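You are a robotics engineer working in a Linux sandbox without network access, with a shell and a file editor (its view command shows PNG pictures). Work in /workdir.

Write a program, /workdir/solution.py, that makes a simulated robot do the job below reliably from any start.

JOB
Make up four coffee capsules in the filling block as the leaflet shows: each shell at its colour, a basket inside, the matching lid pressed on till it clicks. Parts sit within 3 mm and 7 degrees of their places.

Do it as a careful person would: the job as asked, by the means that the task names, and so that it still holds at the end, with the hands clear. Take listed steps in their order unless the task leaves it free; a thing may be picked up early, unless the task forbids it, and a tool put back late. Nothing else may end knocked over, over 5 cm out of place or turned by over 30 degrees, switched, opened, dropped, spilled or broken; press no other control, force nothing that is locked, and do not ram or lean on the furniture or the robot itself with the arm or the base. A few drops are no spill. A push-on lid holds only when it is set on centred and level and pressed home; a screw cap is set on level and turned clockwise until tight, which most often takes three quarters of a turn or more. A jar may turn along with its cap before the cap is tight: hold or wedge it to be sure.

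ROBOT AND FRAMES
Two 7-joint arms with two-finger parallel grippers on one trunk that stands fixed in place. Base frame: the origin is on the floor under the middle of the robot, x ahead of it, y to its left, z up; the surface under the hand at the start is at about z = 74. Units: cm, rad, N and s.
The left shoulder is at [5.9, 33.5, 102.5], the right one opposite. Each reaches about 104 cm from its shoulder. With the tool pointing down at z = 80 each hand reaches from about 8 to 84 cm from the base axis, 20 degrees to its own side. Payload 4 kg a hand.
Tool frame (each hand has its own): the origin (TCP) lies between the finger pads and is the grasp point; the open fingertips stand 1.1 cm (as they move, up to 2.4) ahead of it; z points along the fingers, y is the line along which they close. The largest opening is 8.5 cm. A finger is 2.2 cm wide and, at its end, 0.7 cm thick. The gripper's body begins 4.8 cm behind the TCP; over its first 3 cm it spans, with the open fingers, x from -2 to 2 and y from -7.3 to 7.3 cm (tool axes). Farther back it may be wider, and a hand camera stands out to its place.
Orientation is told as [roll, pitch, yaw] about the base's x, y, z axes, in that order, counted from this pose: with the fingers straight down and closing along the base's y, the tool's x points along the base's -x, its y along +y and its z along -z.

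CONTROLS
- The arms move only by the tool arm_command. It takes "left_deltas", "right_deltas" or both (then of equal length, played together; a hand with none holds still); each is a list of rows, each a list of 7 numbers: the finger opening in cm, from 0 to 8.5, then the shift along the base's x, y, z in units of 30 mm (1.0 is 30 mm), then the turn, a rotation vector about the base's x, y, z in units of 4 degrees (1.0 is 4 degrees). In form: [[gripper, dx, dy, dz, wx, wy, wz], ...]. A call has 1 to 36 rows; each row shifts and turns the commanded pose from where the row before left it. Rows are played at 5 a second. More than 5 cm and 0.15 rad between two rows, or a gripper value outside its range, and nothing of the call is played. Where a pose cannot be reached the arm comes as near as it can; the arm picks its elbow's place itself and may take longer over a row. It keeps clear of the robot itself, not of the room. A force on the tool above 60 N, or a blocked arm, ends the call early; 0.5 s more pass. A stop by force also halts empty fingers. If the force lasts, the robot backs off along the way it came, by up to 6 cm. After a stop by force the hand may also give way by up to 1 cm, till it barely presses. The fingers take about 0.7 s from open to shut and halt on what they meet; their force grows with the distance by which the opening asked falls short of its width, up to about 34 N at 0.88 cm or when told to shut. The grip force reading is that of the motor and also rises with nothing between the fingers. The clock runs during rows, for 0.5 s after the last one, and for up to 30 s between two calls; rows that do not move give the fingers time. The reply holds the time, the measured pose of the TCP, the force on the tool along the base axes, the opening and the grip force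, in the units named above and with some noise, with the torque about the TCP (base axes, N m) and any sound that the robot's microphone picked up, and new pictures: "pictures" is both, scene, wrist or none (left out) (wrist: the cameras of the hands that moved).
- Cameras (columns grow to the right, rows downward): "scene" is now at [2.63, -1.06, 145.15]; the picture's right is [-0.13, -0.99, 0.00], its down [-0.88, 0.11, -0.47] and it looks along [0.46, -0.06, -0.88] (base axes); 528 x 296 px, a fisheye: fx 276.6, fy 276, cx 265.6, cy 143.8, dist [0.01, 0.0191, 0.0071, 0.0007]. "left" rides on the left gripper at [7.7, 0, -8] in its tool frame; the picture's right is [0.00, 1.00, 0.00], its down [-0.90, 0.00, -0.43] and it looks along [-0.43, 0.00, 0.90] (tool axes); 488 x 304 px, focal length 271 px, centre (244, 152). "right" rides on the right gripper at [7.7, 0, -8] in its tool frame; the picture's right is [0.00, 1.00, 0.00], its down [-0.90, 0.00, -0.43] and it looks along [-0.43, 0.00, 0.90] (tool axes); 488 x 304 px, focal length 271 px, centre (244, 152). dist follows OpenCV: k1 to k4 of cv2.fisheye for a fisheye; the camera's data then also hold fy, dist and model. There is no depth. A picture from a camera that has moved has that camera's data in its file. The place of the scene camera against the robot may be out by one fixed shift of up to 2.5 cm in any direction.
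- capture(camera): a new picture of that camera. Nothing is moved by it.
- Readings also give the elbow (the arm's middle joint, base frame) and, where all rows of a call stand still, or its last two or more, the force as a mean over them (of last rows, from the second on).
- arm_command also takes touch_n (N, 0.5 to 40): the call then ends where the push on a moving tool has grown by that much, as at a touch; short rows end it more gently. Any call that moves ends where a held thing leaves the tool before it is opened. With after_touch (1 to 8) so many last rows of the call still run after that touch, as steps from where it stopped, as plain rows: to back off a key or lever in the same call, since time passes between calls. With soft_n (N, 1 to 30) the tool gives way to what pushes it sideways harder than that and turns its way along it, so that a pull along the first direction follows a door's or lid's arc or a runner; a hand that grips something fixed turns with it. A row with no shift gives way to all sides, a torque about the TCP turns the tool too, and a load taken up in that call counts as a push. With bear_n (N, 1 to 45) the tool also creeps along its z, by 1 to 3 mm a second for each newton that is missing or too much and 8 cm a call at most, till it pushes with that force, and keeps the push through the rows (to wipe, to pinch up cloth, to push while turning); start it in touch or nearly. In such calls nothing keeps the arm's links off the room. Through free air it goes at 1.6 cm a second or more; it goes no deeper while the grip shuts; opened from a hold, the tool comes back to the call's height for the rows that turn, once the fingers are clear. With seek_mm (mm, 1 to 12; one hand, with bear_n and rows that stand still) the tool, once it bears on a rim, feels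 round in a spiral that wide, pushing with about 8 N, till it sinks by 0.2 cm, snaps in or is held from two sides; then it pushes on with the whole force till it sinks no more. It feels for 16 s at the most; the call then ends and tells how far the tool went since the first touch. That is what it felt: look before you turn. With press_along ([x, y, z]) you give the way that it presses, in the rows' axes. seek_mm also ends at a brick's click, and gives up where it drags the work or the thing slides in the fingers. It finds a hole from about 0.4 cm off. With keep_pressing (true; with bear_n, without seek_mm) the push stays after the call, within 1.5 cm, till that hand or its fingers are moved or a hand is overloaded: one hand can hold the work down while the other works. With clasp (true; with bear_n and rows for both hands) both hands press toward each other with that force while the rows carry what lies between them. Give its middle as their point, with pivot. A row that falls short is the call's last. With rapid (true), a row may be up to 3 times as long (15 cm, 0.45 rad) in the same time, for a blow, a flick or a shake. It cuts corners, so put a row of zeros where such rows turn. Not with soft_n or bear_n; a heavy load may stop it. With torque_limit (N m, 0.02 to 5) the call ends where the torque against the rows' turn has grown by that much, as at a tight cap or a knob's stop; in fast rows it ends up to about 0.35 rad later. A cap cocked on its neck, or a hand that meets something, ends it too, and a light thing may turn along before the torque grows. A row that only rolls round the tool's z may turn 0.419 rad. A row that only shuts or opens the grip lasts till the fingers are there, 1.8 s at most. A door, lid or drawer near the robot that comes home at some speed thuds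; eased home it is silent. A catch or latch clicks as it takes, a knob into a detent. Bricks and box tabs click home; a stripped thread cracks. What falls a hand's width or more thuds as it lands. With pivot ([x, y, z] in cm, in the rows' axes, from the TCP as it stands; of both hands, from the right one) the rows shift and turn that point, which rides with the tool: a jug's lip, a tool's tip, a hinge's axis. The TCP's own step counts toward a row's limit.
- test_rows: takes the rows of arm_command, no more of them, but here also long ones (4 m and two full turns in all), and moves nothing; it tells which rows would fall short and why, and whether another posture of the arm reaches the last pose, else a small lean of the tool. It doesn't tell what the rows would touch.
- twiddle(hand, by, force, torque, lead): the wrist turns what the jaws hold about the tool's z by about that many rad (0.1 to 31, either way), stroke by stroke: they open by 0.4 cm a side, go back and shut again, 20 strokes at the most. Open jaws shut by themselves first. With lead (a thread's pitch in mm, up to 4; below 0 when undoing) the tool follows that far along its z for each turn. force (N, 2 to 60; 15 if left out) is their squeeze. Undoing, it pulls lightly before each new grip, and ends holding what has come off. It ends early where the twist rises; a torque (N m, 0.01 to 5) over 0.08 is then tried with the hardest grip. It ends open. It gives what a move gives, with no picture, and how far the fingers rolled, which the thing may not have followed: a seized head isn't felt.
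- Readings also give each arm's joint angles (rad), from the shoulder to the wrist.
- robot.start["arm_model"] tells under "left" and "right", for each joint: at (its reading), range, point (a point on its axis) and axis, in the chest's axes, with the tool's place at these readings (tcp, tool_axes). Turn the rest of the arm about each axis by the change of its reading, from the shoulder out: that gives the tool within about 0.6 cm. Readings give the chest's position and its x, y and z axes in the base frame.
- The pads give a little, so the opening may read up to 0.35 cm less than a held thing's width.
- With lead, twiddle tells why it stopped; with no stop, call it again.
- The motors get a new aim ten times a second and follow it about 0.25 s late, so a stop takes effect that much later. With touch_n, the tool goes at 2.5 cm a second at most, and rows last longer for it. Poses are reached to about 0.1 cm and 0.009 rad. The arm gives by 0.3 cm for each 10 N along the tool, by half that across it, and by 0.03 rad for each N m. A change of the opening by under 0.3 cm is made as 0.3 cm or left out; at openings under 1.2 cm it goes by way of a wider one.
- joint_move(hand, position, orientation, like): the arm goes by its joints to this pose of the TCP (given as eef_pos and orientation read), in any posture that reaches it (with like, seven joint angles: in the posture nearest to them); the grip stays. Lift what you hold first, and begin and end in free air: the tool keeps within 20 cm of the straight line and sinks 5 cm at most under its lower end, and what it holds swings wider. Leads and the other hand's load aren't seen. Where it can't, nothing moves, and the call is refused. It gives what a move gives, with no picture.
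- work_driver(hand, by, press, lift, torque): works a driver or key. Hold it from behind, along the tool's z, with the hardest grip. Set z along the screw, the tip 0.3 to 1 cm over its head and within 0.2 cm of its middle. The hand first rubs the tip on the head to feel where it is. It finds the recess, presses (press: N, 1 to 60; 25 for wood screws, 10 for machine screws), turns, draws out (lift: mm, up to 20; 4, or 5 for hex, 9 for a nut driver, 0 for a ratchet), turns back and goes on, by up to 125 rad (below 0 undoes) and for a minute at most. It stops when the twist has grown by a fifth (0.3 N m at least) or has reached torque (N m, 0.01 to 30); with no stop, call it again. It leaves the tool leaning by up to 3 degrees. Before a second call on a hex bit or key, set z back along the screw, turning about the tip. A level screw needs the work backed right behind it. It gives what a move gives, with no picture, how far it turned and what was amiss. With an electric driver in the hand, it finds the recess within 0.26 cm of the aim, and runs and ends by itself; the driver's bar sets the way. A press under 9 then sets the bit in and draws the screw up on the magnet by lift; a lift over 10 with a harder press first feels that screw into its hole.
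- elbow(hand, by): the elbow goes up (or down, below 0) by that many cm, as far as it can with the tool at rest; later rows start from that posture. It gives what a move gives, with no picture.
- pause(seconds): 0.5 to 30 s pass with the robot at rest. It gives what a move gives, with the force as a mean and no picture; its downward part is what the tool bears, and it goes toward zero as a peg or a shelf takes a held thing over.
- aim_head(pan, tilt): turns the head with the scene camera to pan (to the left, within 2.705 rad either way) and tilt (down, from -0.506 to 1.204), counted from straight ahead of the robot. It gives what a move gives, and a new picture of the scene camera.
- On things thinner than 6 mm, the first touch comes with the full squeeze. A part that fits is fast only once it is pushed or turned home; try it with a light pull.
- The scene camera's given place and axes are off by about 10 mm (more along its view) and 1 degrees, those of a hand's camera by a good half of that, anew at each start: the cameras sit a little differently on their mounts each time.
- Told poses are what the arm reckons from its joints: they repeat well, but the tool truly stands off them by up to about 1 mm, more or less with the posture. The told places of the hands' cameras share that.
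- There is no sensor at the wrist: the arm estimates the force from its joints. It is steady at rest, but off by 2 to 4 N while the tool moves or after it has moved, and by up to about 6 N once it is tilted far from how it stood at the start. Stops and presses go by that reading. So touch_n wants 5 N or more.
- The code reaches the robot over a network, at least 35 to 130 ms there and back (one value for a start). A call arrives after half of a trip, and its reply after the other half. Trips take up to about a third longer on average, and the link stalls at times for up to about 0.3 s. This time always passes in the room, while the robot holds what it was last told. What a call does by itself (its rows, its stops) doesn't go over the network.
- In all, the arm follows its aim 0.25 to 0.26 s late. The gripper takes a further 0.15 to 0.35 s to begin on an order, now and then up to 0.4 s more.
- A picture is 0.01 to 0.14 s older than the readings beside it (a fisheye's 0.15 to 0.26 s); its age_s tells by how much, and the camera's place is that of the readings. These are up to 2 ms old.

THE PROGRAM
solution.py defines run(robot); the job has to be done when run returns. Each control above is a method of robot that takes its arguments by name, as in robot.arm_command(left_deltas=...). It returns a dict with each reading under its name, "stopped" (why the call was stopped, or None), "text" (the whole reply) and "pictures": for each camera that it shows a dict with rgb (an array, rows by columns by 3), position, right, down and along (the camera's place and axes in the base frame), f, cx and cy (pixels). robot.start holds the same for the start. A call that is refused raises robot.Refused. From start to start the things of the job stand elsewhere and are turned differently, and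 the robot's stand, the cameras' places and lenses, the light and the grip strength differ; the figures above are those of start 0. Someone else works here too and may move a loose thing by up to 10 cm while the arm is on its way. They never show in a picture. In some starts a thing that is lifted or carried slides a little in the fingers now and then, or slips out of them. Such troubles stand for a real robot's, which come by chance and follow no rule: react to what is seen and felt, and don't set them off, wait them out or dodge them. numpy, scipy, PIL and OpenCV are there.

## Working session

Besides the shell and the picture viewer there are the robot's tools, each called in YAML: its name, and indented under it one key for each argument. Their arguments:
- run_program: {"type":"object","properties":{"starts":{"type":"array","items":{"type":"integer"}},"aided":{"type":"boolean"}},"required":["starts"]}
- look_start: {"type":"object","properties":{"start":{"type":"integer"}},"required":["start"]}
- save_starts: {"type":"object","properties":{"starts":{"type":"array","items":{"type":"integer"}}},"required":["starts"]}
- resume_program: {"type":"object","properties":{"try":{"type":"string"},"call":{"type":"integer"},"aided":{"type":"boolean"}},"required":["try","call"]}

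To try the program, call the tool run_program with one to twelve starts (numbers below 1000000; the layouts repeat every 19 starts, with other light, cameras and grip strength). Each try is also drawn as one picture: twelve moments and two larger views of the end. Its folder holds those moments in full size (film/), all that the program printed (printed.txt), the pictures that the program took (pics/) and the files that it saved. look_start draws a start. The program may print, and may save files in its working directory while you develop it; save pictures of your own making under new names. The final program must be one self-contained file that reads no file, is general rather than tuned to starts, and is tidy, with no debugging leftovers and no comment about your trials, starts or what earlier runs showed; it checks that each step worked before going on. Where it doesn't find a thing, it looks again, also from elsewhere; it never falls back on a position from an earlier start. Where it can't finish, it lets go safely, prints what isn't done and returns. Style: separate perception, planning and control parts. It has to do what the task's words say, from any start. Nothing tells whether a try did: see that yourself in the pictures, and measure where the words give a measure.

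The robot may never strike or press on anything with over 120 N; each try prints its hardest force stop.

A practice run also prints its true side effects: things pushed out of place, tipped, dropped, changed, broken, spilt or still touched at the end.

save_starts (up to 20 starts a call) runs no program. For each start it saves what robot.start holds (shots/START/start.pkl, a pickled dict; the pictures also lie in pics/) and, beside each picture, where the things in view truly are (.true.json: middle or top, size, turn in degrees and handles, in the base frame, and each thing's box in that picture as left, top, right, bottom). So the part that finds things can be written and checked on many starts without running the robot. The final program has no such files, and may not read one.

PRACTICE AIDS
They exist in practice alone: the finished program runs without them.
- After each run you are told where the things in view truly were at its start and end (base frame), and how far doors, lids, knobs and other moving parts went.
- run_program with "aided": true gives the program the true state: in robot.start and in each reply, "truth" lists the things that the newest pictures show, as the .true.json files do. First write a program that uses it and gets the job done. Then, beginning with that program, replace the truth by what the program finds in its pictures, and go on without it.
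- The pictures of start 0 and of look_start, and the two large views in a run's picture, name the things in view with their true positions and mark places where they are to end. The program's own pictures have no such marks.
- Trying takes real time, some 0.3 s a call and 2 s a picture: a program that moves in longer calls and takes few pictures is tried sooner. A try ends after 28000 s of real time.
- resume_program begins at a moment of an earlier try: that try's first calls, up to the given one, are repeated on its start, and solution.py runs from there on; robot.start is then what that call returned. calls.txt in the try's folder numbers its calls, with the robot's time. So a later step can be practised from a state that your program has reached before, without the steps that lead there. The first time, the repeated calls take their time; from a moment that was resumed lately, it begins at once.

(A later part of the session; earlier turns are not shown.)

```bash
cd /workdir && cat src/parts/1_perception.py
```

```text
# ======================================================================================
# Perception
# ======================================================================================

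HUES = {"red": (-30, 10), "brown": (8, 36), "yellow": (34, 72), "green": (80, 180), "blue": (198, 245)}
SATURATIONS = (0.18, 0.32, 0.46, 0.6, 0.75)
GOOD_FIT = 0.6


class Camera:
    """A pinhole camera as the robot tells it, corrected by how it sits on its mount."""

    def __init__(self, picture, mount):
        left, _, right = np.linalg.svd(np.column_stack([picture[key] for key in ("right", "down", "along")]))
        told = left @ right
        self.position = np.asarray(picture["position"]) + told @ mount[:3]
        self.axes = told @ Rotation.from_rotvec(mount[3:]).as_matrix()
        self.focal = picture["f"]
        self.centre = np.array([picture["cx"], picture["cy"]])

    def project(self, points):
        local = (points - self.position) @ self.axes
        return self.centre + self.focal * local[..., :2] / np.maximum(local[..., 2:], 0.5)

    def on_level(self, pixel, z):
        ray = self.axes @ np.append((pixel - self.centre) / self.focal, 1.0)
        return self.position + ray * (z - self.position[2]) / min(ray[2], -0.05)

    def scale(self, point):
        """Pixels for each cm at that place."""
        return self.focal / max((point - self.position) @ self.axes[:, 2], 0.5)


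class View(Camera):
    """One picture of a hand's camera, with a mask of where it has a clear sight."""

    def __init__(self, reply, side, mount):
        self.picture = reply["pictures"][side]
        super().__init__(self.picture, mount)
        self.light = cv2.GaussianBlur((self.picture["rgb"].astype(np.float32) / 255) ** 2.2, (0, 0), 0.7)
        rgb = self.light ** (1 / 2.2)
        self.lab = cv2.cvtColor(rgb, cv2.COLOR_RGB2Lab)
        self.hsv = cv2.cvtColor(rgb, cv2.COLOR_RGB2HSV)
        self.clear = np.zeros(rgb.shape[:2], np.uint8)
        self.clear[3:-3, 3:-3] = 1
        self._hide_fingers(reply, side)

    def _hide_fingers(self, reply, side):
        tcp, axes = np.array(reply[f"{side}_eef_pos"]), tool_axes(reply[f"{side}_orientation"])
        gap = reply[f"{side}_finger_gap"]
        inner, tip = gap / 2 - 0.1, fingertip(gap) + 0.1
        pad = [(inner, tip), (inner + 0.9, tip), (inner + 1.7, tip - 4.0), (inner, tip - 4.0)]
        link = [(inner, tip - 3.4), (inner + 2.6, tip - 3.4), (7.5, -6.0), (1.0, -6.0)]
        for sign, (corners, half) in itertools.product((-1, 1), ((pad, 1.2), (link, 1.9))):
            self.hide(tcp + np.array([(x, sign * y, z) for y, z in corners for x in (-half, half)]) @ axes.T)

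    def hide(self, points):
        """Mask what lies behind the hull of these points."""
        hull = cv2.convexHull(np.round(self.project(points)).astype(np.int32))
        cv2.fillConvexPoly(self.clear, hull, 0)

    def sample(self, image, points):
        pixels = self.project(points).astype(np.float32)[None]
        return cv2.remap(image, pixels[..., 0], pixels[..., 1], cv2.INTER_NEAREST)[0]

    def sees(self, points):
        return self.sample(self.clear, points) > 0

    def blobs(self, colour):
        """Middle and area of each patch of this colour, cut out at several saturations."""
        hued = is_hue(self.hsv[..., 0], colour) & (self.hsv[..., 2] > 0.05)
        return [blob for saturation in SATURATIONS for blob in self._patches(hued & (self.hsv[..., 1] > saturation))]

    def pale_blobs(self):
        """Middle and area of each patch that is warmer in tone than its surroundings."""
        warmth = np.clip(4 * self.lab[..., 2] + 128, 0, 255).astype(np.uint8)
        excess = (warmth.astype(int) - cv2.medianBlur(warmth, 121)) / 4
        return [blob for level in (2.5, 4, 6, 9) for blob in self._patches(excess > level)]

    def _patches(self, mask):
        mask = cv2.morphologyEx(mask.astype(np.uint8) & self.clear, cv2.MORPH_OPEN, np.ones((3, 3), np.uint8))
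        for contour in cv2.findContours(mask, cv2.RETR_EXTERNAL, cv2.CHAIN_APPROX_SIMPLE)[0]:
            moments = cv2.moments(cv2.convexHull(contour))
            if moments["m00"] > 8:
                yield np.array([moments["m10"], moments["m01"]]) / moments["m00"], moments["m00"]

    def edges(self, pixels, normals, reach):
        """How far along each normal the clearest edge within reach lies, and its strength."""
        steps = np.arange(-np.ceil(reach) - 1.5, np.ceil(reach) + 1.6, 0.5)
        grid = (pixels[:, None] + steps[:, None] * normals[:, None]).astype(np.float32)
        light, lab = (cv2.remap(image, grid[..., 0], grid[..., 1], cv2.INTER_LINEAR, borderMode=cv2.BORDER_REPLICATE)
                      for image in (self.light, self.lab))
        slope = np.linalg.norm(light[:, 4:] - light[:, :-4], axis=2)
        peaks = (slope[:, 1:-1] >= slope[:, :-2]) & (slope[:, 1:-1] >= slope[:, 2:])
        strength = peaks * np.linalg.norm((lab[:, 5:-1] - lab[:, 1:-5]) * [0.6, 1.0, 1.0], axis=2)
        steps = steps[3:-3]
        rows, best = np.arange(len(pixels)), (strength / (1 + (steps / reach) ** 2)).argmax(axis=1)
        before, peak, after = (slope[rows, best + step] for step in range(3))
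        between = np.clip(0.5 * (before - after) / np.minimum(before - 2 * peak + after, -1e-9), -1, 1)
        return steps[best] + 0.5 * between, strength[rows, best]


def is_hue(hue, colour):
    low, high = HUES[colour]
    return (hue - low) % 360 < high - low


def has_colour(view, points, colour):
    """Whether most of those of the points that are in sight show this colour."""
    hue, saturation, _ = view.sample(view.hsv, points)[view.sees(points)].T
    return len(hue) > 0 and np.mean(is_hue(hue, colour) & (saturation > SATURATIONS[0])) > 0.6


def ring(radius, height):
    """Points round an edge that circles the z axis, each with the direction in which it runs."""
    outward = circle(0.0, 1.0)
    return np.stack([radius * outward + height * UP, np.cross(UP, outward)], axis=1)


def flanks(eye, lower, upper):
    """Points, each with its direction, on the two lines along which a cone about z turns out of sight."""
    (r0, z0), (r1, z1) = lower, upper
    cosine = (r0 + (r1 - r0) * (eye[2] - z0) / (z1 - z0)) / max(np.hypot(*eye[:2]), 1e-6)
    angles = np.arctan2(eye[1], eye[0]) + np.arccos(cosine) * np.array([-1, 1]) if abs(cosine) < 1 else []
    ends = [(r0 * direction(angle) + z0 * UP, r1 * direction(angle) + z1 * UP) for angle in angles]
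    edges = [(a + share * (b - a), (b - a) / np.linalg.norm(b - a))
             for a, b in ends for share in np.linspace(0.15, 0.85, round(3 * (z1 - z0)))]
    return np.reshape(edges, (-1, 2, 3))


def on_silhouette(eye, kind, points):
    """Which points of a part (eye and points in its own frame) stand against the background."""
    radii, heights = np.array(kind.outline).T
    rays = (points - eye) / np.linalg.norm(points - eye, axis=1, keepdims=True)
    probes = points[:, None] + rays[:, None] * np.arange(-5, 5, 0.08)[:, None]
    widths = np.interp(probes[..., 2], heights, radii) * (abs(probes[..., 2] - kind.height / 2) < kind.height / 2 - 0.03)
    return np.all(np.hypot(probes[..., 0], probes[..., 1]) > widths - 0.04, axis=1)


def visible_edges(view, part):
    """The edges of a part that a picture can show, counted from its middle, and how many are its mark's."""
    kind, frame = part.kind, part.frame
    eye = (view.position - part.foot) @ frame
    mark = ring(kind.mark, kind.height)
    if eye[2] < kind.height + 0.3 * np.linalg.norm(eye):
        mark = mark[:0]
    elif kind is SHELL:
        mark = mark[mark[:, 0, :2] @ eye[:2] >= 0]
    walls = [(lower, upper) for lower, upper in zip(kind.outline, kind.outline[1:]) if upper[1] - lower[1] > 0.8]
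    outline = np.vstack([ring(*corner) for corner in kind.outline] + [flanks(eye, *wall) for wall in walls])
    points, runs = outline[:, 0], outline[:, 1]
    shown = np.linalg.norm(np.cross(runs, points - eye), axis=1) > 0.3 * np.linalg.norm(eye)
    shown &= np.linalg.norm(points[:, None] - mark[:, 0], axis=2).min(axis=1, initial=np.inf) > 0.3
    shown &= points[:, 2] > (kind.mouth - kind.seat if part.sunk else -1)
    shown[shown] = on_silhouette(eye, kind, points[shown])
    return (np.vstack([mark, outline[shown]]) - [kind.height / 2 * UP, np.zeros(3)]) @ frame.T, len(mark)


def fit_edges(view, place, edges, slack, play, hinge=None):
    """Move a rigid set of edge points about a place till they lie on edges of the picture.

    They may be off by slack sideways, their height is known to within play, and they may turn about hinge.
    Gives the shift, the turn, which points are in clear sight and which of them found their edge.
    """
    hinge = np.zeros(3) if hinge is None else hinge
    scale = view.scale(place)
    tolerance = max(0.7, 0.05 * scale)
    stiffness = np.diag([0.01, 0.01, (4 * tolerance / play) ** 2, 1.0])
    motion = np.zeros(4)
    for reach in np.maximum(np.array([slack, slack, slack / 2, slack / 4, 0.12, 0.12]) * scale, 2.5):
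        arms, runs = np.swapaxes(edges @ Rotation.from_rotvec(motion[3] * hinge).as_matrix().T, 0, 1)
        points = place + motion[:3] + arms
        seen = view.sees(points)
        if seen.sum() < 10:
            return motion[:3], motion[3] * hinge, seen, np.zeros_like(seen)
        pixels = view.project(points)
        along, *flows = ((view.project(points + 0.01 * way) - pixels) / 0.01
                         for way in (runs, *np.eye(3), np.cross(hinge, arms)))
        normals = along[:, ::-1] * [1, -1] / np.linalg.norm(along, axis=1, keepdims=True)
        slopes = np.column_stack([(flow * normals).sum(axis=1) for flow in flows])
        misses, strength = view.edges(pixels, normals, reach)
        usable, step = seen & (strength > 2.0), np.zeros(4)
        for width in np.geomspace(reach, 0.6 * tolerance, 6):
            weighted = slopes.T * usable / (1 + ((misses - slopes @ step) / width) ** 2)
            step = np.linalg.solve(weighted @ slopes + stiffness, weighted @ misses - stiffness @ motion)
        motion += step
    return motion[:3], motion[3] * hinge, seen, usable & (abs(misses - slopes @ step) < tolerance)


def share_matched(seen, matched):
    return matched.sum() / max(seen.sum(), 0.6 * len(seen)) if len(seen) else 1.0


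def measure_disc(view, centre, radius, slack):
    """The centre of a level disc near the given one, and how well it fits (0 to 1)."""
    shift, _, seen, matched = fit_edges(view, centre, ring(radius, 0.0), slack, play=20.0)
    if not 0.75 < view.scale(centre + shift) / view.scale(centre) < 1.25 or seen.mean() < 0.8:
        return centre, 0.0
    return view.on_level(view.project(centre + shift), centre[2]), share_matched(seen, matched)


def fit_part(view, guess, slack=0.6, play=0.1, hinge=None):
    """A part of this shape fitted to the edges near the guess, with its score."""
    edges, marks = visible_edges(view, guess)
    shift, turn, seen, matched = fit_edges(view, guess.middle, edges, slack, play, hinge)
    score = min(share_matched(seen, matched), share_matched(seen[:marks], matched[:marks]) + 0.15)
    return replace(guess.shifted(shift).turned(turn), score=score)


def measure_part(view, guess, play=0.1):
    """A part near the guess that rests as the guess does; it has no score unless its colour is right."""
    part = fit_part(view, guess, play=play, hinge=UP)
    if part.upright:
        genuine = has_colour(view, circle(part.top, 1.3), part.colour)
    else:
        part = fit_part(view, part, slack=0.3, play=play, hinge=UP)
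        genuine = part.kind is BASKET or has_colour(view, circle(part.middle, 0.8), part.colour)
    return part if genuine else replace(part, score=0.0)


def measure_held(view, guess, closing_axis):
    """A part between the fingers, which may have slid there or swung about the line that they close along."""
    straight = fit_part(view, guess, play=0.5)
    swings = [fit_part(view, guess.turned(angle * closing_axis), play=0.5, hinge=closing_axis) for angle in (-0.2, 0, 0.2)]
    swung = fit_part(view, max(swings, key=lambda part: part.score), slack=0.2, play=0.5, hinge=closing_axis)
    return swung if swung.score > straight.score and swung.axis @ guess.axis < np.cos(0.05) else straight


def best_fits(view, guesses, least_score, others=()):
    """The parts that these guesses lead to: the best one for each place in the picture that is not taken."""
    parts = list(others)
    for part in sorted((measure_part(view, guess) for guess in guesses), key=lambda part: -part.score):
        pixel, scale = view.project(part.top), view.scale(part.top)
        if part.score > least_score and all(span(view.project(other.top), pixel) > 2 * scale and
                                            span(other.middle, part.middle) > 2.5 for other in parts):
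            parts.append(part)
    return parts[len(others):]


def resting_places(view, pixel, kind, colour, height, block):
    """The ways in which a part could stand if its axis, at this height, shows at this pixel."""
    on_table, on_block, seated = (view.on_level(pixel, block.table_z + z + height) - height * UP
                                  for z in (0.0, block.HEIGHT, kind.seat))
    if block.outside(on_table) > 1.0:
        yield Part(kind, colour, on_table)
    if block.outside(on_block) < 0.5:
        yield Part(kind, colour, on_block)
    if any(span(seated, block.pocket(pocket)) < 1.2 for pocket in COLOURS):
        yield Part(kind, colour, seated, sunk=True)


def find_parts(view, block):
    """All upright parts that the picture shows."""
    guesses = []
    for colour in HUES:
        sought = [(BASKET, BASKET.mark, BASKET.height)] if colour == "brown" else \
            [(SHELL, SHELL.radius, 0.75 * SHELL.height), (LID, LID.radius, 0.5 * LID.height)]
        for (pixel, area), (kind, radius, height) in itertools.product(view.blobs(colour), sought):
            for guess in resting_places(view, pixel, kind, colour, height, block):
                size = area / (np.pi * (radius * view.scale(guess.foot + height * UP)) ** 2)
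                known = any(other.is_like(guess) and np.linalg.norm(other.foot - guess.foot) < 0.3 for other in guesses)
                if 0.4 < size < 1.9 and not known:
                    guesses.append(guess)
    return best_fits(view, guesses, GOOD_FIT)


def find_fallen(view, like, others, block):
    """The parts like this one that lie fallen over on the table, apart from the others that are known."""
    kind, places = like.kind, []
    for pixel, area in view.pale_blobs() if kind is BASKET else view.blobs(like.colour):
        place = view.on_level(pixel, block.table_z + kind.height / 2)
        size = area / (2 * kind.radius * kind.height * view.scale(place) ** 2)
        taken = [other.middle for other in others if span(other.middle, place) < 2.0]
        if 0.4 < size < 2.6 and block.outside(place) > 1 and not taken and all(span(place, each) > 0.5 for each in places):
            places.append(place)
    guesses = []
    for place, tilt in itertools.product(places, kind.fallen_tilts):
        for heading in np.linspace(0, 2 * np.pi, 12 if tilt < 3 else 1, endpoint=False):
            axis = np.sin(tilt) * direction(heading) + np.cos(tilt) * UP
            guess = Part(kind, like.colour, place - kind.height / 2 * axis, axis).resting_on(block.table_z)
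            guesses.append(guess.shifted(view.on_level(view.project(place), guess.middle[2]) - guess.middle))
    return best_fits(view, guesses, GOOD_FIT, others)


def find_dots(view, z):
    """Colour and centre of each disc at this height that looks like one of the block's dots."""
    dots = []
    for colour in COLOURS:
        for pixel, area in view.blobs(colour):
            guess = view.on_level(pixel, z)
            size = area / (np.pi * (Block.DOT_RADIUS * view.scale(guess)) ** 2)
            if 0.25 < size < 2.2 and all(span(guess, other) > 0.6 for _, other in dots):
                centre, score = measure_disc(view, guess, Block.DOT_RADIUS, 0.3)
                if score > GOOD_FIT:
                    dots.append((colour, centre))
    return dots


def find_block(view):
    """The block, if the picture shows its four dots in a row with pockets beside them."""
    dots = find_dots(view, TABLE_Z + Block.HEIGHT)
    found = []
    for (_, first), (_, last) in itertools.permutations(dots, 2):
        if abs(span(first, last) / (3 * Block.PITCH) - 1) > 0.1:
            continue
        row = [[colour for colour, centre in dots if span(centre, place) < 0.7] for place in np.linspace(first, last, 4)]
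        colours = tuple(near[0] for near in row if near)
        if set(colours) == set(COLOURS):
            block = Block((first + last) / 2, np.arctan2(last[1] - first[1], last[0] - first[0]), colours)
            fits = [measure_disc(view, block.pocket(colour), Block.POCKET_RADIUS, 0.6)[1] for colour in colours]
            found.append((np.mean(fits), block))
    score, block = max(found, key=lambda entry: entry[0], default=(0.0, None))
    return block if score > 0.3 else None


def sight_dots(view, block, within):
    """Colour and pixel of each of the block's dots that shows near where it is expected."""
    return [(colour, view.project(centre)) for colour, centre in find_dots(view, block.middle[2])
            if span(centre, block.dot(colour)) < within]


def calibrate(sightings, block):
    """How a camera sits on its mount and where the block is, from dots seen from several poses.

    sightings holds (picture, [(colour, pixel), ...]). Gives mount, block and the misfit in pixels.
    """
    def misses(values):
        placed = replace(block, middle=values[6:9], heading=values[9])
        cameras = [(Camera(picture, values[:6]), dots) for picture, dots in sightings]
        return np.ravel([camera.project(placed.dot(colour)) - pixel for camera, dots in cameras for colour, pixel in dots])

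    def residuals(values):
        beliefs = np.r_[values[:3] / 0.6, values[3:6] / 0.012, (values[8] - TABLE_Z - Block.HEIGHT) / 0.02]
        return np.r_[misses(values) / 0.3, beliefs]

    values = least_squares(residuals, np.r_[np.zeros(6), block.middle, block.heading], loss="soft_l1").x
    return values[:6], replace(block, middle=values[6:9], heading=values[9]), np.median(abs(misses(values)))
```

```bash
cd /workdir && cat src/parts/2_planning.py src/parts/3_control.py
```

```text
# ======================================================================================
# Planning
# ======================================================================================

OUTWARD = {"left": 1, "right": -1}
SHOULDERS = {side: np.array([5.9, 33.5 * sign, 102.5]) for side, sign in OUTWARD.items()}
WRIST_TO_TCP = 30.95
ARM_REACH = (27.0, 72.0)                    # from the shoulder to the wrist
LEANS = (0.0, 0.1, 0.2, 0.3, -0.1, -0.2)
TURNS = np.arange(0.3, 3.3, 0.1)            # of the hand, outward from the arm's bearing
CARRY_HEIGHT = 7.5                          # of a carried part's foot over the table
LOOK_HEIGHT = 12.0                          # of the TCP over the table, for close looks and for travel


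@dataclass(frozen=True, eq=False)
class Pose:
    """A place of the TCP, with the hand turned by yaw and its fingers tipped forward by lean."""

    position: np.ndarray
    yaw: float
    lean: float = 0.0

    @property
    def axes(self):
        return Rotation.from_euler("yz", [-self.lean, self.yaw]).as_matrix() @ np.diag([-1.0, 1.0, -1.0])

    def shifted(self, by):
        return replace(self, position=self.position + by)

    def at_height(self, z):
        return self.shifted((z - self.position[2]) * UP)


@dataclass(frozen=True)
class Plan:
    """How to move a part. The lean is the same at both ends, so that the part stays upright."""

    side: str
    lean: float
    pick_yaw: float
    place_yaw: float


def bearing(side, point):
    return np.arctan2(point[1] - SHOULDERS[side][1], point[0] - SHOULDERS[side][0])


def stretch(side, pose):
    return np.linalg.norm(pose.position - WRIST_TO_TCP * pose.axes[:, 2] - SHOULDERS[side])


def in_reach(side, pose):
    return ARM_REACH[0] < stretch(side, pose) < ARM_REACH[1]


def easy_pose(side, position, turn=0.5):
    """An upright pose at this place that keeps the wrist well inside its range."""
    return Pose(np.array(position, float), bearing(side, position) + OUTWARD[side] * turn)


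def parking_pose(side):
    return easy_pose(side, [36.0, 48.0 * OUTWARD[side], TABLE_Z + 26], turn=0.3)


def lookouts(side):
    """High poses that between them show this hand's side of the table; the first two show most of it."""
    places = [(38, 24), (56, 24), (40, 4), (56, 42), (28, 40), (24, 12), (56, 4)]
    return [easy_pose(side, [x, y * OUTWARD[side], TABLE_Z + 36], turn=0.3) for x, y in places]


def lookout_over(side, point):
    """A pose that shows the table for a good hand's width round this point, if there is one in reach."""
    back = np.array([np.cos(bearing(side, point)), np.sin(bearing(side, point)), 0.0])
    poses = [easy_pose(side, np.append(point[:2], TABLE_Z + 26) - by * back, turn=0.3) for by in (4, 8, 12, 16, 0, -4)]
    return [pose for pose in poses if in_reach(side, pose)][:1]


def calibration_poses(side, block):
    """Poses over the block, turned and raised so that they tell the camera's mount from the block's place."""
    poses = []
    for turn, height, along, lean in [(0.5, 22, 0, 0.0), (0.4, 10, -7, 0.0), (0.4, 12, 7, 0.3), (1.4, 18, 0, 0.0),
                                      (2.3, 22, 0, 0.0), (3.2, 20, 0, 0.0), (3.2, 11, 4, 0.0)]:
        pose = easy_pose(side, block.middle + along * block.along, turn).at_height(block.table_z + height)
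        poses.append(replace(pose, lean=lean))
    return [pose for pose in poses if in_reach(side, pose)]


def approach_opening(kind):
    return 2 * kind.radius + 1.4


def grasp_pose(part, yaw, lean):
    tips = Pose(part.top - (part.kind.grasp_depth - 0.55 * abs(np.sin(lean))) * UP, yaw, lean)
    return tips.shifted(-fingertip(2 * part.kind.radius) * tips.axes[:, 2])


def pressing_pose(lid, yaw, lean):
    """The pose in which the lowest edge of the shut fingertips meets the middle of a lid."""
    tips = Pose(lid.top, yaw, lean)
    return tips.shifted(-tips.axes @ [1.1 * np.sign(lean), 0.0, fingertip(0.0)])


def hand_points(opening):
    """Points on the fingers, the gripper's body and its camera, in the tool frame."""
    half, tip = opening / 2, fingertip(opening)
    section = [(half, tip), (half + 0.8, tip), (half + 1.2, tip - 2.0), (half + 2.4, tip - 3.7), (7.3, -4.8), (0.0, -4.8)]
    gripper = [(x, sign * y, z) for y, z in section for x in (-1.1, 0.0, 1.1) for sign in (-1, 1)]
    return np.array(gripper + [(x, y, -6.0) for x in (5.0, 7.5, 10.0) for y in (-2.5, 0.0, 2.5)])


def clearance(points, part, others, block):
    """The least gap between points of the hand at a part and whatever else stands there."""
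    capsules = [block.seated(LID, colour) for colour in COLOURS]
    gaps = [np.maximum(span(points, other.foot) - other.kind.radius, points[:, 2] - other.top[2])
            for other in others + capsules if span(other.foot, part.foot) > 2.5]
    if block.outside(part.foot) > 0:
        gaps.append(np.maximum(block.outside(points), points[:, 2] - block.middle[2]))
    leaflet_foot = max(part.foot[0], block.centre[0] + 12) + part.kind.radius + 2
    gaps.append(leaflet_foot + 0.3 * (points[:, 2] - block.table_z) - points[:, 0])
    return np.min(gaps)


def best_yaw(side, lean, part, others, block):
    """Cost and yaw of the best way for this hand to hold a part where it stands."""
    points = hand_points(approach_opening(part.kind))
    options = [(np.inf, 0.0)]
    for turn in TURNS:
        pose = grasp_pose(part, bearing(side, part.foot) + OUTWARD[side] * turn, lean)
        if in_reach(side, pose) and in_reach(side, pose.at_height(block.table_z + LOOK_HEIGHT)):
            crowding = max(0.0, 0.8 - clearance(pose.position + points @ pose.axes.T, part, others, block))
            options.append((8 * crowding + 0.5 * abs(turn - 0.5) + 0.03 * stretch(side, pose), pose.yaw))
    return min(options)


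def plan_transfer(part, goal, others, block, shunned=()):
    """The best plan to take a part to a goal, or None. Hands and leans in shunned come last."""
    options = []
    for side, lean in itertools.product(OUTWARD, LEANS):
        (pick_cost, pick_yaw), (place_cost, place_yaw) = (best_yaw(side, lean, end, others, block) for end in (part, goal))
        cost = pick_cost + place_cost + 6 * abs(lean) + 3 * shunned.count((side, lean))
        if np.isfinite(cost):
            options.append((cost, Plan(side, lean, pick_yaw, place_yaw)))
    return min(options, key=lambda option: option[0], default=(None, None))[1]


def route(start, end, block):
    """Places on the way that lead a carried part round the block and into it from a long side."""
    if block.outside(start) < 0 or block.outside(end) > 0:
        return []
    lane = block.WIDTH / 2 + 3.5
    sideways = (start - block.centre) @ block.across
    edge = block.centre + np.copysign(lane, sideways) * block.across
    abreast = [edge + ((place - edge) @ block.along) * block.along for place in (start, end)]
    return abreast if abs(sideways) < lane - 2 and span(*abreast) > 4 else abreast[1:]


def free_spot(part, others, block):
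    """A place on the bare table before the block where this part can be put down."""
    spots = [np.array([block.centre[0] - x, part.foot[1] + y, block.table_z]) for x in (11, 15) for y in range(-12, 13, 3)]

    def worth(spot):
        room = min([span(spot, other.foot) for other in others] + [block.outside(spot) + 4, 10.0])
        return room - 0.05 * span(spot, part.foot)

    return Part(part.kind, part.colour, max(spots, key=worth))


# ======================================================================================
# Control
# ======================================================================================

ROW_SHIFT, ROW_TURN, MOST_ROWS = 3.0, np.radians(4), 36
FREE_STEP, CARRY_STEP, FINE_STEP, TURN_STEP = 3.0, 1.3, 0.3, 0.12   # for each row
TOUCH_FORCE = 6.0
EASY_JOINTS = [-0.5, 0.5, -1.1, 1.5, 0.5, 1.4, 2.45]


class Setback(Exception):
    """A step did not work as meant; it may well work when begun afresh."""


class Hand:
    """One arm with its gripper and camera, and the part that it holds."""

    def __init__(self, robot, side):
        self.robot, self.side = robot, side
        self.mount = np.zeros(6)
        self.opening = 8.5
        self.reply = robot.start
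        self.aim = self.measured(near_yaw=0.0)
        self.load = None    # the held part, with its foot counted from the TCP in the tool frame

    @property
    def gap(self):
        return self.reply[f"{self.side}_finger_gap"]

    @property
    def position(self):
        return np.array(self.reply[f"{self.side}_eef_pos"])

    @property
    def axes(self):
        return tool_axes(self.reply[f"{self.side}_orientation"])

    def measured(self, near_yaw):
        """Take the readings as the aim from which the next rows go on."""
        self.aim_axes = axes = self.axes
        yaw = near_yaw + (np.arctan2(-axes[0, 1], axes[1, 1]) - near_yaw + np.pi) % (2 * np.pi) - np.pi
        return Pose(self.position, yaw, np.arcsin(-axes[2, 0]))

    def play(self, rows, **options):
        """Play rows of shifts and turns; tells whether they all ran as given."""
        for first in range(0, len(rows), MOST_ROWS):
            deltas = [[float(value) for value in (self.opening, *row)] for row in rows[first:first + MOST_ROWS]]
            self.reply = self.robot.arm_command(**{f"{self.side}_deltas": deltas}, **options)
            if self.reply["stopped"] or "out of reach" in self.reply["text"] or "bear_n" in options:
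                self.aim = self.measured(self.aim.yaw)
                return False
        return True

    def move(self, pose, step=FREE_STEP, **options):
        """Go straight to a pose; tells whether nothing stopped the hand."""
        start, end = (np.r_[each.position, each.yaw, each.lean] for each in (self.aim, pose))
        count = max(np.linalg.norm((end - start)[:3]) / step, np.linalg.norm((end - start)[3:]) / TURN_STEP, 1)
        rows = []
        for values in np.linspace(start, end, int(np.ceil(count)) + 1)[1:]:
            aim = Pose(values[:3], *values[3:])
            turn = Rotation.from_matrix(aim.axes @ self.aim_axes.T).as_rotvec()
            rows.append(np.r_[(aim.position - self.aim.position) / ROW_SHIFT, turn / ROW_TURN])
            self.aim, self.aim_axes = aim, aim.axes
        return self.play(rows, **options)

    def go(self, pose, step=FREE_STEP):
        """Go to a pose through free air, and make sure of being there with the load, if any."""
        for _ in range(2):
            arrived = self.move(pose, step) or np.linalg.norm(self.position - pose.position) < 0.2
            self.check_load()
            if arrived:
                return
        raise Setback(f"the {self.side} hand did not get to {np.round(pose.position)}")

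    def lower(self, pose):
        """Go gently to a pose until something is touched; gives the height that is left."""
        self.move(pose, FINE_STEP, touch_n=TOUCH_FORCE)
        return self.position[2] - pose.position[2]

    def rise(self, z):
        if self.aim.position[2] < z - 0.1:
            self.go(self.aim.at_height(z), CARRY_STEP if self.load else FREE_STEP)

    def set_opening(self, opening):
        self.opening = opening
        self.play(np.zeros((3, 6)))

    def press_down(self, force):
        """Bear down from where the fingers touch; tells whether a click was heard."""
        self.play(np.zeros((8, 6)), bear_n=force, press_along=[0, 0, -1])
        return self.heard_click()

    def heard_click(self):
        sounds = " ".join(line for line in self.reply["text"].splitlines() if line.startswith("heard"))
        return "snap" in sounds or "click" in sounds

    def look(self):
        self.play(np.zeros((1, 6)), pictures="wrist")
        return View(self.reply, self.side, self.mount)

    def take_easy_posture(self):
        """Unfold the arm from whatever posture it has into one with room in all joints."""
        position = [44.0, 28.0 * OUTWARD[self.side], TABLE_Z + 34]
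        try:
            self.reply = self.robot.joint_move(hand=self.side, position=position, orientation=[0, 0, 0], like=EASY_JOINTS)
        except self.robot.Refused:
            return
        self.aim = self.measured(near_yaw=0.0)

    @property
    def held(self):
        """The held part where it is now."""
        return self.load.at(self.position + self.axes @ self.load.foot)

    def note_load(self, part):
        self.load = replace(part, foot=(part.foot - self.position) @ self.axes, sunk=False)

    def check_load(self):
        if self.load and self.gap < max(self.load.kind.squeeze + 0.15, 2 * self.load.kind.radius - 0.6):
            name, self.load = self.load.kind.name, None
            raise Setback(f"the {name} is not between the fingers")

    def pose_with_load_at(self, foot, yaw):
        pose = Pose(foot, yaw, self.aim.lean)
        return pose.shifted(-pose.axes @ self.load.foot)

    def release(self):
        kind, self.load = self.load.kind, None
        self.set_opening(2 * kind.radius + 1.0)
```

```bash
cd /workdir && cat src/parts/4_job.py src/parts/9_dev.py; cat tools/mk.sh; ls tools runs
```

```text
# ======================================================================================
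# The job
# ======================================================================================

TRIES = 8
PRESS_FORCES = (30.0, 40.0)


class Job:
    """Runs the steps of the leaflet with one hand at a time, while the other one waits aside."""

    def __init__(self, robot):
        self.hands = {side: Hand(robot, side) for side in OUTWARD}
        self.hand = None
        self.block = None
        self.parts = []         # as they were last seen, the newest last
        self.last_place = None  # where the part in work was last known to be
        self.done = set()       # of (kind, colour)

    def run(self):
        self.prepare()
        for earlier, kind in ((None, SHELL), (SHELL, BASKET), (BASKET, LID)):
            for colour in self.block.colours:
                if earlier is None or (earlier, colour) in self.done:
                    self.complete(kind, colour)

    def missing(self):
        return [f"{kind.name} of the {colour} capsule" for kind in (SHELL, BASKET, LID) for colour in COLOURS
                if (kind, colour) not in self.done]

    # ---- getting about and looking round

    @property
    def travel_z(self):
        return (self.block.table_z if self.block else TABLE_Z) + LOOK_HEIGHT

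    def travel(self, side, pose, opening=8.5):
        """Take an empty hand over everything on the table to a pose."""
        if self.hand is not self.hands[side]:
            self.park()
            self.hand = self.hands[side]
        self.hand.rise(self.travel_z)
        self.hand.opening = opening
        self.hand.go(pose)

    def park(self):
        if self.hand:
            self.hand.rise(self.travel_z)
            self.hand.go(parking_pose(self.hand.side))

    def look(self):
        """Take a picture with the working hand and note the parts in it; gives both."""
        view = self.hand.look()
        seen = find_parts(view, self.block)
        self.parts = [old for old in self.parts if all(span(old.foot, new.foot) > 2.5 for new in seen)] + seen
        return view, seen

    def forget(self, part):
        self.parts = [other for other in self.parts if span(other.foot, part.foot) > 2.5]

    def prepare(self):
        """Find the block, learn how each hand's camera sits, and look over the table."""
        for hand in self.hands.values():
            hand.take_easy_posture()
        for hand in self.hands.values():
            hand.go(parking_pose(hand.side))
        self.locate_block()
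        for side in sorted(OUTWARD, key=lambda side: side != self.hand.side):
            self.calibrate_camera(side)
            for pose in lookouts(side)[:2]:
                self.travel(side, pose)
                self.look()

    def locate_block(self):
        for side in OUTWARD:
            for pose in sorted(lookouts(side), key=lambda pose: abs(pose.position[1]) + abs(pose.position[0] - 40)):
                self.travel(side, pose)
                block = find_block(self.hand.look())
                if block:
                    self.block = block
                    return
        raise Setback("the filling block was not found")

    def calibrate_camera(self, side):
        for _ in range(3):
            sightings = []
            for pose in calibration_poses(side, self.block):
                self.travel(side, pose)
                view = self.hand.look()
                sightings.append((view.picture, sight_dots(view, self.block, within=3.0)))
            if sum(len(dots) >= 2 for _, dots in sightings) >= 4:
                mount, block, misfit = calibrate(sightings, self.block)
                if misfit < 0.6:
                    self.hand.mount, self.block = mount, block
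                    return
            self.locate_block()
        raise Setback(f"the {side} camera did not see the block's dots well enough")

    def loose_part(self, goal):
        """A part for this goal that is not in a place of its own yet; looks round if none is known."""
        def known():
            homes = [self.block.seated(goal.kind, colour) for colour in COLOURS]
            return [part for part in self.parts if part.is_like(goal)
                    and not any(part.sunk and part.is_like(home) and span(part.foot, home.foot) < 1.5 for home in homes)]

        views = [(side, pose) for side in OUTWARD for pose in lookouts(side)]
        if self.last_place is not None:
            views.sort(key=lambda view: span(view[1].position, self.last_place))
            views = [(self.hand.side, pose) for pose in lookout_over(self.hand.side, self.last_place)] + views
        for side, pose in views:
            if known():
                break
            self.travel(side, pose)
            self.look()
        if goal.kind is BASKET:
            return min(known(), key=lambda part: span(part.foot, goal.foot), default=None)
        return (known() or [None])[-1]

    # ---- one part

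    def complete(self, kind, colour):
        """Bring one part into its place, beginning afresh after each setback."""
        failed = []
        self.last_place = None
        for _ in range(TRIES):
            try:
                goal = self.block.seated(kind, colour)
                part = self.loose_part(goal)
                plan = plan_transfer(part or goal, goal, self.parts, self.block, failed)
                if plan is None:
                    self.forget(part)
                    raise Setback(f"the {kind.name} is out of reach")
                self.attempt(part, kind, colour, plan)
                self.done.add((kind, colour))
                return
            except Setback as setback:
                print(f"{kind.name} of the {colour} capsule: {setback}")
                self.let_go()

    def attempt(self, part, kind, colour, plan):
        view = self.look_at_pocket(kind, colour, plan)
        placed = self.in_place(view, kind, colour)
        if not placed:
            if part is None:
                raise Setback(f"no such {kind.name} was found")
            goal = self.exact_goal(view, kind, colour)
            self.pick(part, plan)
            self.put(goal, plan.place_yaw)
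            placed = self.in_place(self.look_at_pocket(kind, colour, plan), kind, colour)
        if not placed:
            raise Setback("it is not seen in its place")
        if kind is LID:
            self.press_home(placed, plan)

    def look_at_pocket(self, kind, colour, plan):
        pose = grasp_pose(self.block.seated(kind, colour), plan.place_yaw, plan.lean)
        self.travel(plan.side, pose.at_height(self.travel_z), approach_opening(LID))
        return self.look()[0]

    def in_place(self, view, kind, colour):
        """The part as the picture shows it in its place, or None if it is not there."""
        goal = self.block.seated(kind, colour)
        part = measure_part(view, goal, play=0.2)
        return part if part.score > GOOD_FIT and span(part.foot, goal.foot) < 0.6 else None

    def exact_goal(self, view, kind, colour):
        """The part's place, centred on what is to take it as the picture shows that."""
        goal = self.block.seated(kind, colour)
        if kind is SHELL:
            if sight_dots(view, self.block, within=0.4):
                return goal
        else:
            taker = self.in_place(view, SHELL if kind is BASKET else BASKET, colour)
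            if taker:
                return goal.at(np.append(taker.foot[:2], goal.foot[2]))
        self.locate_block()
        self.calibrate_camera(self.hand.side)
        raise Setback("the pocket did not look as expected")

    def pick(self, part, plan):
        """Close in on a part under the camera's eye, grip it and lift it."""
        kind, self.last_place = part.kind, part.foot
        above = grasp_pose(part, plan.pick_yaw, plan.lean).at_height(self.travel_z)
        self.travel(plan.side, above, approach_opening(kind))
        self.forget(part)
        seen = [other for other in self.look()[1] if other.is_like(part) and span(other.foot, part.foot) < 2.5]
        if not seen:
            raise Setback("it is no longer where it was seen")
        part, hand = seen[0], self.hand
        cost, yaw = best_yaw(plan.side, plan.lean, part, self.parts, self.block)
        if not np.isfinite(cost):
            raise Setback("it needs another way of holding")
        hand.go(grasp_pose(part, yaw, plan.lean).at_height(self.travel_z))
        hand.go(grasp_pose(part, yaw, plan.lean).shifted((kind.grasp_depth + 0.8) * UP))
        part = self.still_there(part)
        if hand.lower(grasp_pose(part, yaw, plan.lean)) > 0.3:
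            raise Setback("the fingers met something on the way down")
        part = self.still_there(part)
        self.forget(part)
        hand.set_opening(kind.squeeze)
        hand.note_load(part.at(part.foot - ((part.foot - hand.position) @ hand.axes[:, 1]) * hand.axes[:, 1]))
        hand.check_load()

    def still_there(self, part):
        seen = measure_part(self.hand.look(), part)
        if seen.score < GOOD_FIT or span(seen.foot, part.foot) > 0.4:
            self.forget(part)
            raise Setback("it has moved")
        return seen

    def carry(self, goal, yaw):
        """Take the held part to the air above a goal."""
        hand, z = self.hand, self.block.table_z + CARRY_HEIGHT
        start = hand.held.foot
        places = [start] + route(start, goal.foot, self.block) + [goal.foot]
        first_turn, last_turn = (OUTWARD[hand.side] * (angle - bearing(hand.side, place))
                                 for angle, place in ((hand.aim.yaw, start), (yaw, goal.foot)))
        try:
            for place, turn in zip(places, np.linspace(first_turn, last_turn, len(places))):
                pose = hand.pose_with_load_at(np.append(place[:2], max(z, start[2] + 2)),
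                                              bearing(hand.side, place) + OUTWARD[hand.side] * turn)
                if place is start or place is goal.foot or in_reach(hand.side, pose):
                    hand.go(pose, CARRY_STEP)
        finally:
            self.last_place = hand.position

    def put(self, goal, yaw):
        """Carry the held part to its place in the block, set it in and let go."""
        hand, kind = self.hand, goal.kind
        self.carry(goal, yaw)
        hover = goal.foot + (kind.mouth - kind.seat + 0.6) * UP
        for _ in range(3):
            self.measure_load()
            hand.go(hand.pose_with_load_at(hover, yaw), CARRY_STEP)
            self.measure_load()
            hand.go(hand.pose_with_load_at(hover, yaw))
            left = hand.lower(hand.pose_with_load_at(goal.foot, yaw))
            if left < 0.4:
                hand.release()
                return
            hand.go(hand.pose_with_load_at(hover, yaw), CARRY_STEP)
        raise Setback("it does not go in")

    def measure_load(self):
        """See how the part sits in the fingers, as it may have slid."""
        view = self.hand.look()
        self.hand.check_load()
        seen = measure_part(view, self.hand.held, play=0.5)
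        if seen.score < GOOD_FIT:
            raise Setback("it does not sit straight in the fingers")
        self.hand.note_load(seen)

    def press_home(self, lid, plan):
        """Press a lid that lies on its capsule till it clicks; one that will not is taken off again."""
        hand = self.hand
        touch = pressing_pose(lid, plan.place_yaw, plan.lean)
        hand.opening = 0.0
        hand.go(touch.shifted(3 * UP))
        hand.set_opening(0.0)
        hand.go(touch.shifted(1.0 * UP))
        hand.move(touch.shifted(-0.1 * UP), FINE_STEP)
        if hand.heard_click() or any(hand.press_down(force) for force in PRESS_FORCES):
            hand.rise(self.travel_z)
            return
        self.pick(lid, replace(plan, pick_yaw=plan.place_yaw))
        raise Setback("it did not click")

    def let_go(self):
        """Put down on the bare table whatever is held, and lift the hand clear."""
        hand = self.hand
        try:
            if hand.load:
                spot = free_spot(hand.held, self.parts, self.block)
                self.carry(spot, easy_pose(hand.side, spot.foot).yaw)
                hand.go(hand.pose_with_load_at(spot.foot + 1.5 * UP, hand.aim.yaw), CARRY_STEP)
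                hand.lower(hand.pose_with_load_at(spot.foot - 0.3 * UP, hand.aim.yaw))
                hand.release()
                self.parts.append(spot)
        except Setback as setback:
            print(f"while putting down: {setback}")
        hand.move(hand.aim.at_height(max(self.travel_z, hand.aim.position[2])))


def run(robot):
    job = Job(robot)
    try:
        job.run()
        job.park()
    except (Setback, robot.Refused) as trouble:
        print(f"stopped: {trouble}")
    missing = job.missing()
    print("not done: " + ", ".join(missing) if missing else "all four capsules are made up")


# ---------------- development tail ----------------
import pickle, sys, time as _time, traceback
USE_TRUTH = True
class Rec:
    def __init__(s,robot): s.r=robot;s.start=robot.start;s.Refused=robot.Refused;s.log=[];s.job=None;s.out=open('trace.txt','w');s.truth=[];s.keep('start',{},robot.start)
    def keep(s,name,kw,rep):
        f=sys._getframe(2);st=[];what=''
        while f:
            n=f.f_code.co_name
            if n=='complete':what=f.f_locals['colour']+' '+f.f_locals['kind'].name
            if 'self' in f.f_locals and n not in('play','move','run','complete','attempt','f'):st.append(n)
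            f=f.f_back
        tag=(what+' '+'/'.join(st[::-1][-3:])).strip()
        r=dict(rep);r['pictures']={c:{**p,'rgb':cv2.imencode('.png',p['rgb'])[1]} for c,p in rep.get('pictures',{}).items()}
        if s.job: r['dev']=dict(mounts={k:h.mount for k,h in s.job.hands.items()},block=s.job.block and (s.job.block.middle,s.job.block.heading,s.job.block.colours))
        if rep.get('truth'): s.truth=rep['truth']
        s.log.append((tag,name,kw,r))
        side='left' if 'left_deltas' in kw or kw.get('hand')=='left' else 'right'
        if name!='start':
            notes=[l[:90] for l in rep['text'].split('\n') if l.startswith('heard') or 'reach' in l]
            print(len(s.log)-1,rep['time'],tag,side[0],rep[side+'_eef_pos'],rep[side+'_orientation'],'F',rep[side+'_contact_force'],'gap',rep[side+'_finger_gap'],rep[side+'_gripper_force'],(rep['stopped'] or '')[:70],notes or '',file=s.out)
    def __getattr__(s,name):
        def f(**kw):
            rep=getattr(s.r,name)(**kw);s.keep(name,kw,rep);return rep
        return f
_run,_Job,_measure,_find,_cal=run,Job,measure_part,find_parts,calibrate
def run(robot):
    global Job,measure_part,find_parts,calibrate
    rec=Rec(robot);KN={'shell':SHELL,'lid':LID,'basket':BASKET};np.set_printoptions(precision=2,suppress=True,linewidth=200)
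    def truth():
        return [Part(KN[t['name'].split()[-1]],'brown' if 'basket' in t['name'] else t['name'].split()[0],np.r_[t['centre'][:2],t['foot_top_z'][0]],74.5<t['foot_top_z'][0]<77 or 78.4<t['foot_top_z'][0]<79.3 and 'lid' in t['name'],1.) for t in rec.truth if t['name'].split()[-1] in KN and t['tilt']<12]
    def Job(r):
        rec.job=_Job(r);return rec.job
    def measure_part(view,guess,**k):
        p=_measure(view,guess,**k);who=sys._getframe(1).f_code.co_name
        if who in('<genexpr>','<listcomp>','find_parts'): return p
        t=[o for o in truth() if o.is_like(guess) and np.linalg.norm(o.foot-guess.foot)<1.5]
        print('    M',who,guess.kind.name,'score %.2f'%p.score,'moved',p.foot-guess.foot,'err',p.foot-t[0].foot if t else None,file=rec.out)
        rec.log[-1][3].setdefault('meas',[]).append((who,guess.kind.name,guess.colour,guess.foot,guess.sunk,k))
        return p if not USE_TRUTH else replace(guess,foot=t[0].foot,score=1.) if t else replace(guess,score=0.)
    def find_parts(view,block):
        P=_find(view,block)
        print('    P',[f'{p.colour[:2]}.{p.kind.name[0]} {p.foot.round(1)} {p.score:.2f}' for p in P],file=rec.out)
        return [t for t in truth() if view.sees(t.top[None])[0]] if USE_TRUTH else P
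    def calibrate(s,b):
        m,b,e=_cal(s,b);print('    C',[len(d) for _,d in s],m[:3],m[3:]*100,b.centre,np.degrees(b.heading).round(1),round(e,2),file=rec.out);return m,b,e
    t0=_time.process_time()
    try: _run(rec)
    finally:
        print('calls',len(rec.log),'sim',rec.log[-1][3]['time'],'cpu',round(_time.process_time()-t0));pickle.dump(rec.log,open('log.pkl','wb'));rec.out.close()
#!/bin/bash
cd /workdir; cat src/parts/[0-8]_*.py > src/main.py
if [ "$1" = dev ]; then cat src/main.py src/parts/9_dev.py > solution.py; fi
if [ "$1" = final ]; then cp src/main.py solution.py; fi
runs:
002_start1
003_start0
004_start0
004_start11
004_start5
005_start0
006_start1
006_start2
006_start3
006_start6
008_start2
009_start10
009_start11
009_start15
009_start4
009_start5
009_start7
009_start8
009_start9
010_start15
010_start8
011_start0
012_start1
013_start1
014_start19
014_start22
014_start27
014_start30
014_start34
014_start35
014_start47
014_start6

tools:
base.py
cal0.py
ev.py
ev1.py
hs.py
lay.py
lg.py
mk.sh
prof.py
pv.py
```

```bash
cd /workdir && cat tools/lg.py tools/pv.py tools/ev.py tools/ev1.py
```

```text
import pickle,cv2,numpy as np,glob
def load(run):
    p=glob.glob(f'/workdir/runs/{run}/log.pkl')[0];log=pickle.load(open(p,'rb'))
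    for t,n,k,r in log:
        for c,q in r['pictures'].items(): q['rgb']=cv2.imdecode(q['rgb'],1)
    return log
def pic(r): return list(r['pictures'].values())[-1]['rgb'][:,:,::-1]
def sheet(ims,name,cols=4,sc=1):
    ims=[cv2.resize(np.ascontiguousarray(i),None,fx=sc,fy=sc,interpolation=cv2.INTER_CUBIC) for i in ims]
    while len(ims)%cols: ims.append(ims[0]*0)
    cv2.imwrite(f'/workdir/view/{name}.png',np.vstack([np.hstack(ims[i:i+cols]) for i in range(0,len(ims),cols)]))
import sys,time,os;sys.path[:0]=['tools','src']
from lg import *
import main as M
from main import *
np.set_printoptions(precision=2,suppress=True,linewidth=200)
def tblock(L):
    b=[t for _,_,_,r in L for t in r.get('truth',[]) if 'block' in t['name']][0]
    a=np.radians(b['yaw']);w=np.array([-np.sin(a),np.cos(a),0])
    return Block(np.r_[b['centre'][:2],77.4]-3.25*w,a,COLOURS)
def mounts(L):
    B=tblock(L);out={}
    for side in('left','right'):
        S=[]
        for t,n,k,r in L[1:]:
            if side in r['pictures'] and not r['stopped'] and t.split()[-1] in('survey','check','look','carry'):
                v=View(r,side,np.zeros(6));d=sight_dots(v,B,2)
                if d:S.append((v.picture,d))
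        m,b,e=calibrate(S,B);out[side]=(m,b);print(side,len(S),m[:3],m[3:]*100,b.middle-B.middle,round(e,2))
    return out
def draw(v,parts):
    im=v.picture['rgb'][:,:,::-1].copy();im=cv2.resize(im,None,fx=2,fy=2,interpolation=cv2.INTER_CUBIC)
    c=cv2.resize(v.clear,None,fx=2,fy=2,interpolation=cv2.INTER_NEAREST)
    cv2.drawContours(im,cv2.findContours(c,cv2.RETR_LIST,1)[0],-1,(255,0,255),1)
    for p in parts:
        k=p.kind
        for q in v.project(p.middle+visible_edges(v,p)[0][:,0]):cv2.circle(im,tuple(int(x) for x in np.round(q*2+.5)),1,(255,255,255),-1)
        cv2.putText(im,f'{k.name[0]}{p.score:.2f}',tuple(int(x) for x in v.project(p.top)*2),0,.5,(255,255,0),1)
    return im
KN={'shell':SHELL,'lid':LID,'basket':BASKET}
def tparts(r):
    return [Part(KN[t['name'].split()[-1]],'brown' if 'basket' in t['name'] else t['name'].split()[0],np.r_[t['centre'][:2],t['foot_top_z'][0]]) for t in r.get('truth',[]) if t['name'].split()[-1] in KN and t['tilt']<4]
if __name__=='__main__':
    L=load(sys.argv[1]);C=mounts(L);ims=[]
    for t,n,k,r in L:
        if t in sys.argv[2:] and r['pictures']:
            side=list(r['pictures'])[-1];v=View(r,side,C[side][0]);t0=time.time();P=find_parts(v,C[side][1]);print(t,len(P),round(time.time()-t0,2))
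            if t=='survey':b=find_block(v);print(b)
            ims.append(draw(v,P))
    sheet(ims,'a',2)
import sys;sys.path[:0]=['tools','src']
from pv import *
from collections import defaultdict
def calib(L):
    B=tblock(L);out={}
    for side in('left','right'):
        S=[]
        for t,n,k,r in L[1:]:
            if t.startswith('prepare/calibrate') and side in r['pictures']:
                v=View(r,side,np.zeros(6));S.append((v.picture,sight_dots(v,B,3)))
        if S: out[side]=calibrate(S[:7],B)
    return out
def cases(runs):
    import os
    out=[]
    for run in runs:
        f=f'/tmp/cases_{run}.pkl'
        if not os.path.exists(f):
            L=load(run);C=calib(L);cs=[];seen=defaultdict(int)
            for i,(t,n,k,r) in enumerate(L):
                if r['pictures'] and i:
                    side=list(r['pictures'])[-1];seen[t]+=1
                    if side in C and seen[t]<9:
                        r['pictures'][side]['rgb']=cv2.imencode('.png',r['pictures'][side]['rgb'])[1]
                        m,b,_=C[side];cs.append((run,i,t,side,r,m,(b.middle,b.heading,b.colours)))
            pickle.dump(cs,open(f,'wb'))
        for run,i,t,side,r,m,b in pickle.load(open(f,'rb')):
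            r['pictures'][side]['rgb']=cv2.imdecode(r['pictures'][side]['rgb'],1)
            yield run,i,t,side,r,m,Block(*b)
RUNS=['013_start1']+['014_start%d'%s for s in(19,22,27,34,30,35,47)]
import sys;sys.path[:0]=['tools','src']
from ev import *
R=defaultdict(list);bad=[]
for run,i,t,side,r,m,b in cases(sys.argv[1:] or RUNS):
    for who,kn,col,foot,sunk,k in r.get('meas',[]):
        tp=[p for p in tparts(r) if p.kind.name==kn and np.linalg.norm(p.foot-foot)<1]
        v=View(r,side,m);g=Part(KN[kn],col,foot+np.random.RandomState(i).randn(3)*[.12,.12,.05],sunk=sunk)
        p=measure_held(v,g,tool_axes(r[side+'_orientation'])[:,1]) if who=='measure_load' else measure_part(v,g,**k)
        if who=='measure_load':
            q=fit_part(v,g,play=.5,hinge=tool_axes(r[side+'_orientation'])[:,1]);R['tilt',kn,''].append([q.score,np.degrees(q.axis@tool_axes(r[side+'_orientation'])[:,0]-UP@tool_axes(r[side+'_orientation'])[:,0])])
            if p.tilt>.01:print('TILT',run,i,t,np.degrees(p.tilt).round(1),p.score.round(2))
        if not tp: R[who,kn,'absent'].append([p.score,0,0,0]);continue
        d=p.foot-tp[0].foot;e=(v.position-p.foot)*[1,1,0];e/=np.linalg.norm(e)
        R[who,kn,'there'].append([p.score,d@e,np.cross(e,d)[2],d[2]])
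        if p.score<.7 or np.hypot(*d[:2])>.3:bad.append((run,i,t,round(p.score,2),round(fit_part(v,g,**k).score,2),d))
for k in sorted(R):
    a=np.array(R[k]);print(k,len(a),'score',np.percentile(a[:,0],[0,5,50,95,100]),'mean',a[:,1:].mean(0),'sd',a[:,1:].std(0))
for x in bad[:25]:print(*x)
```

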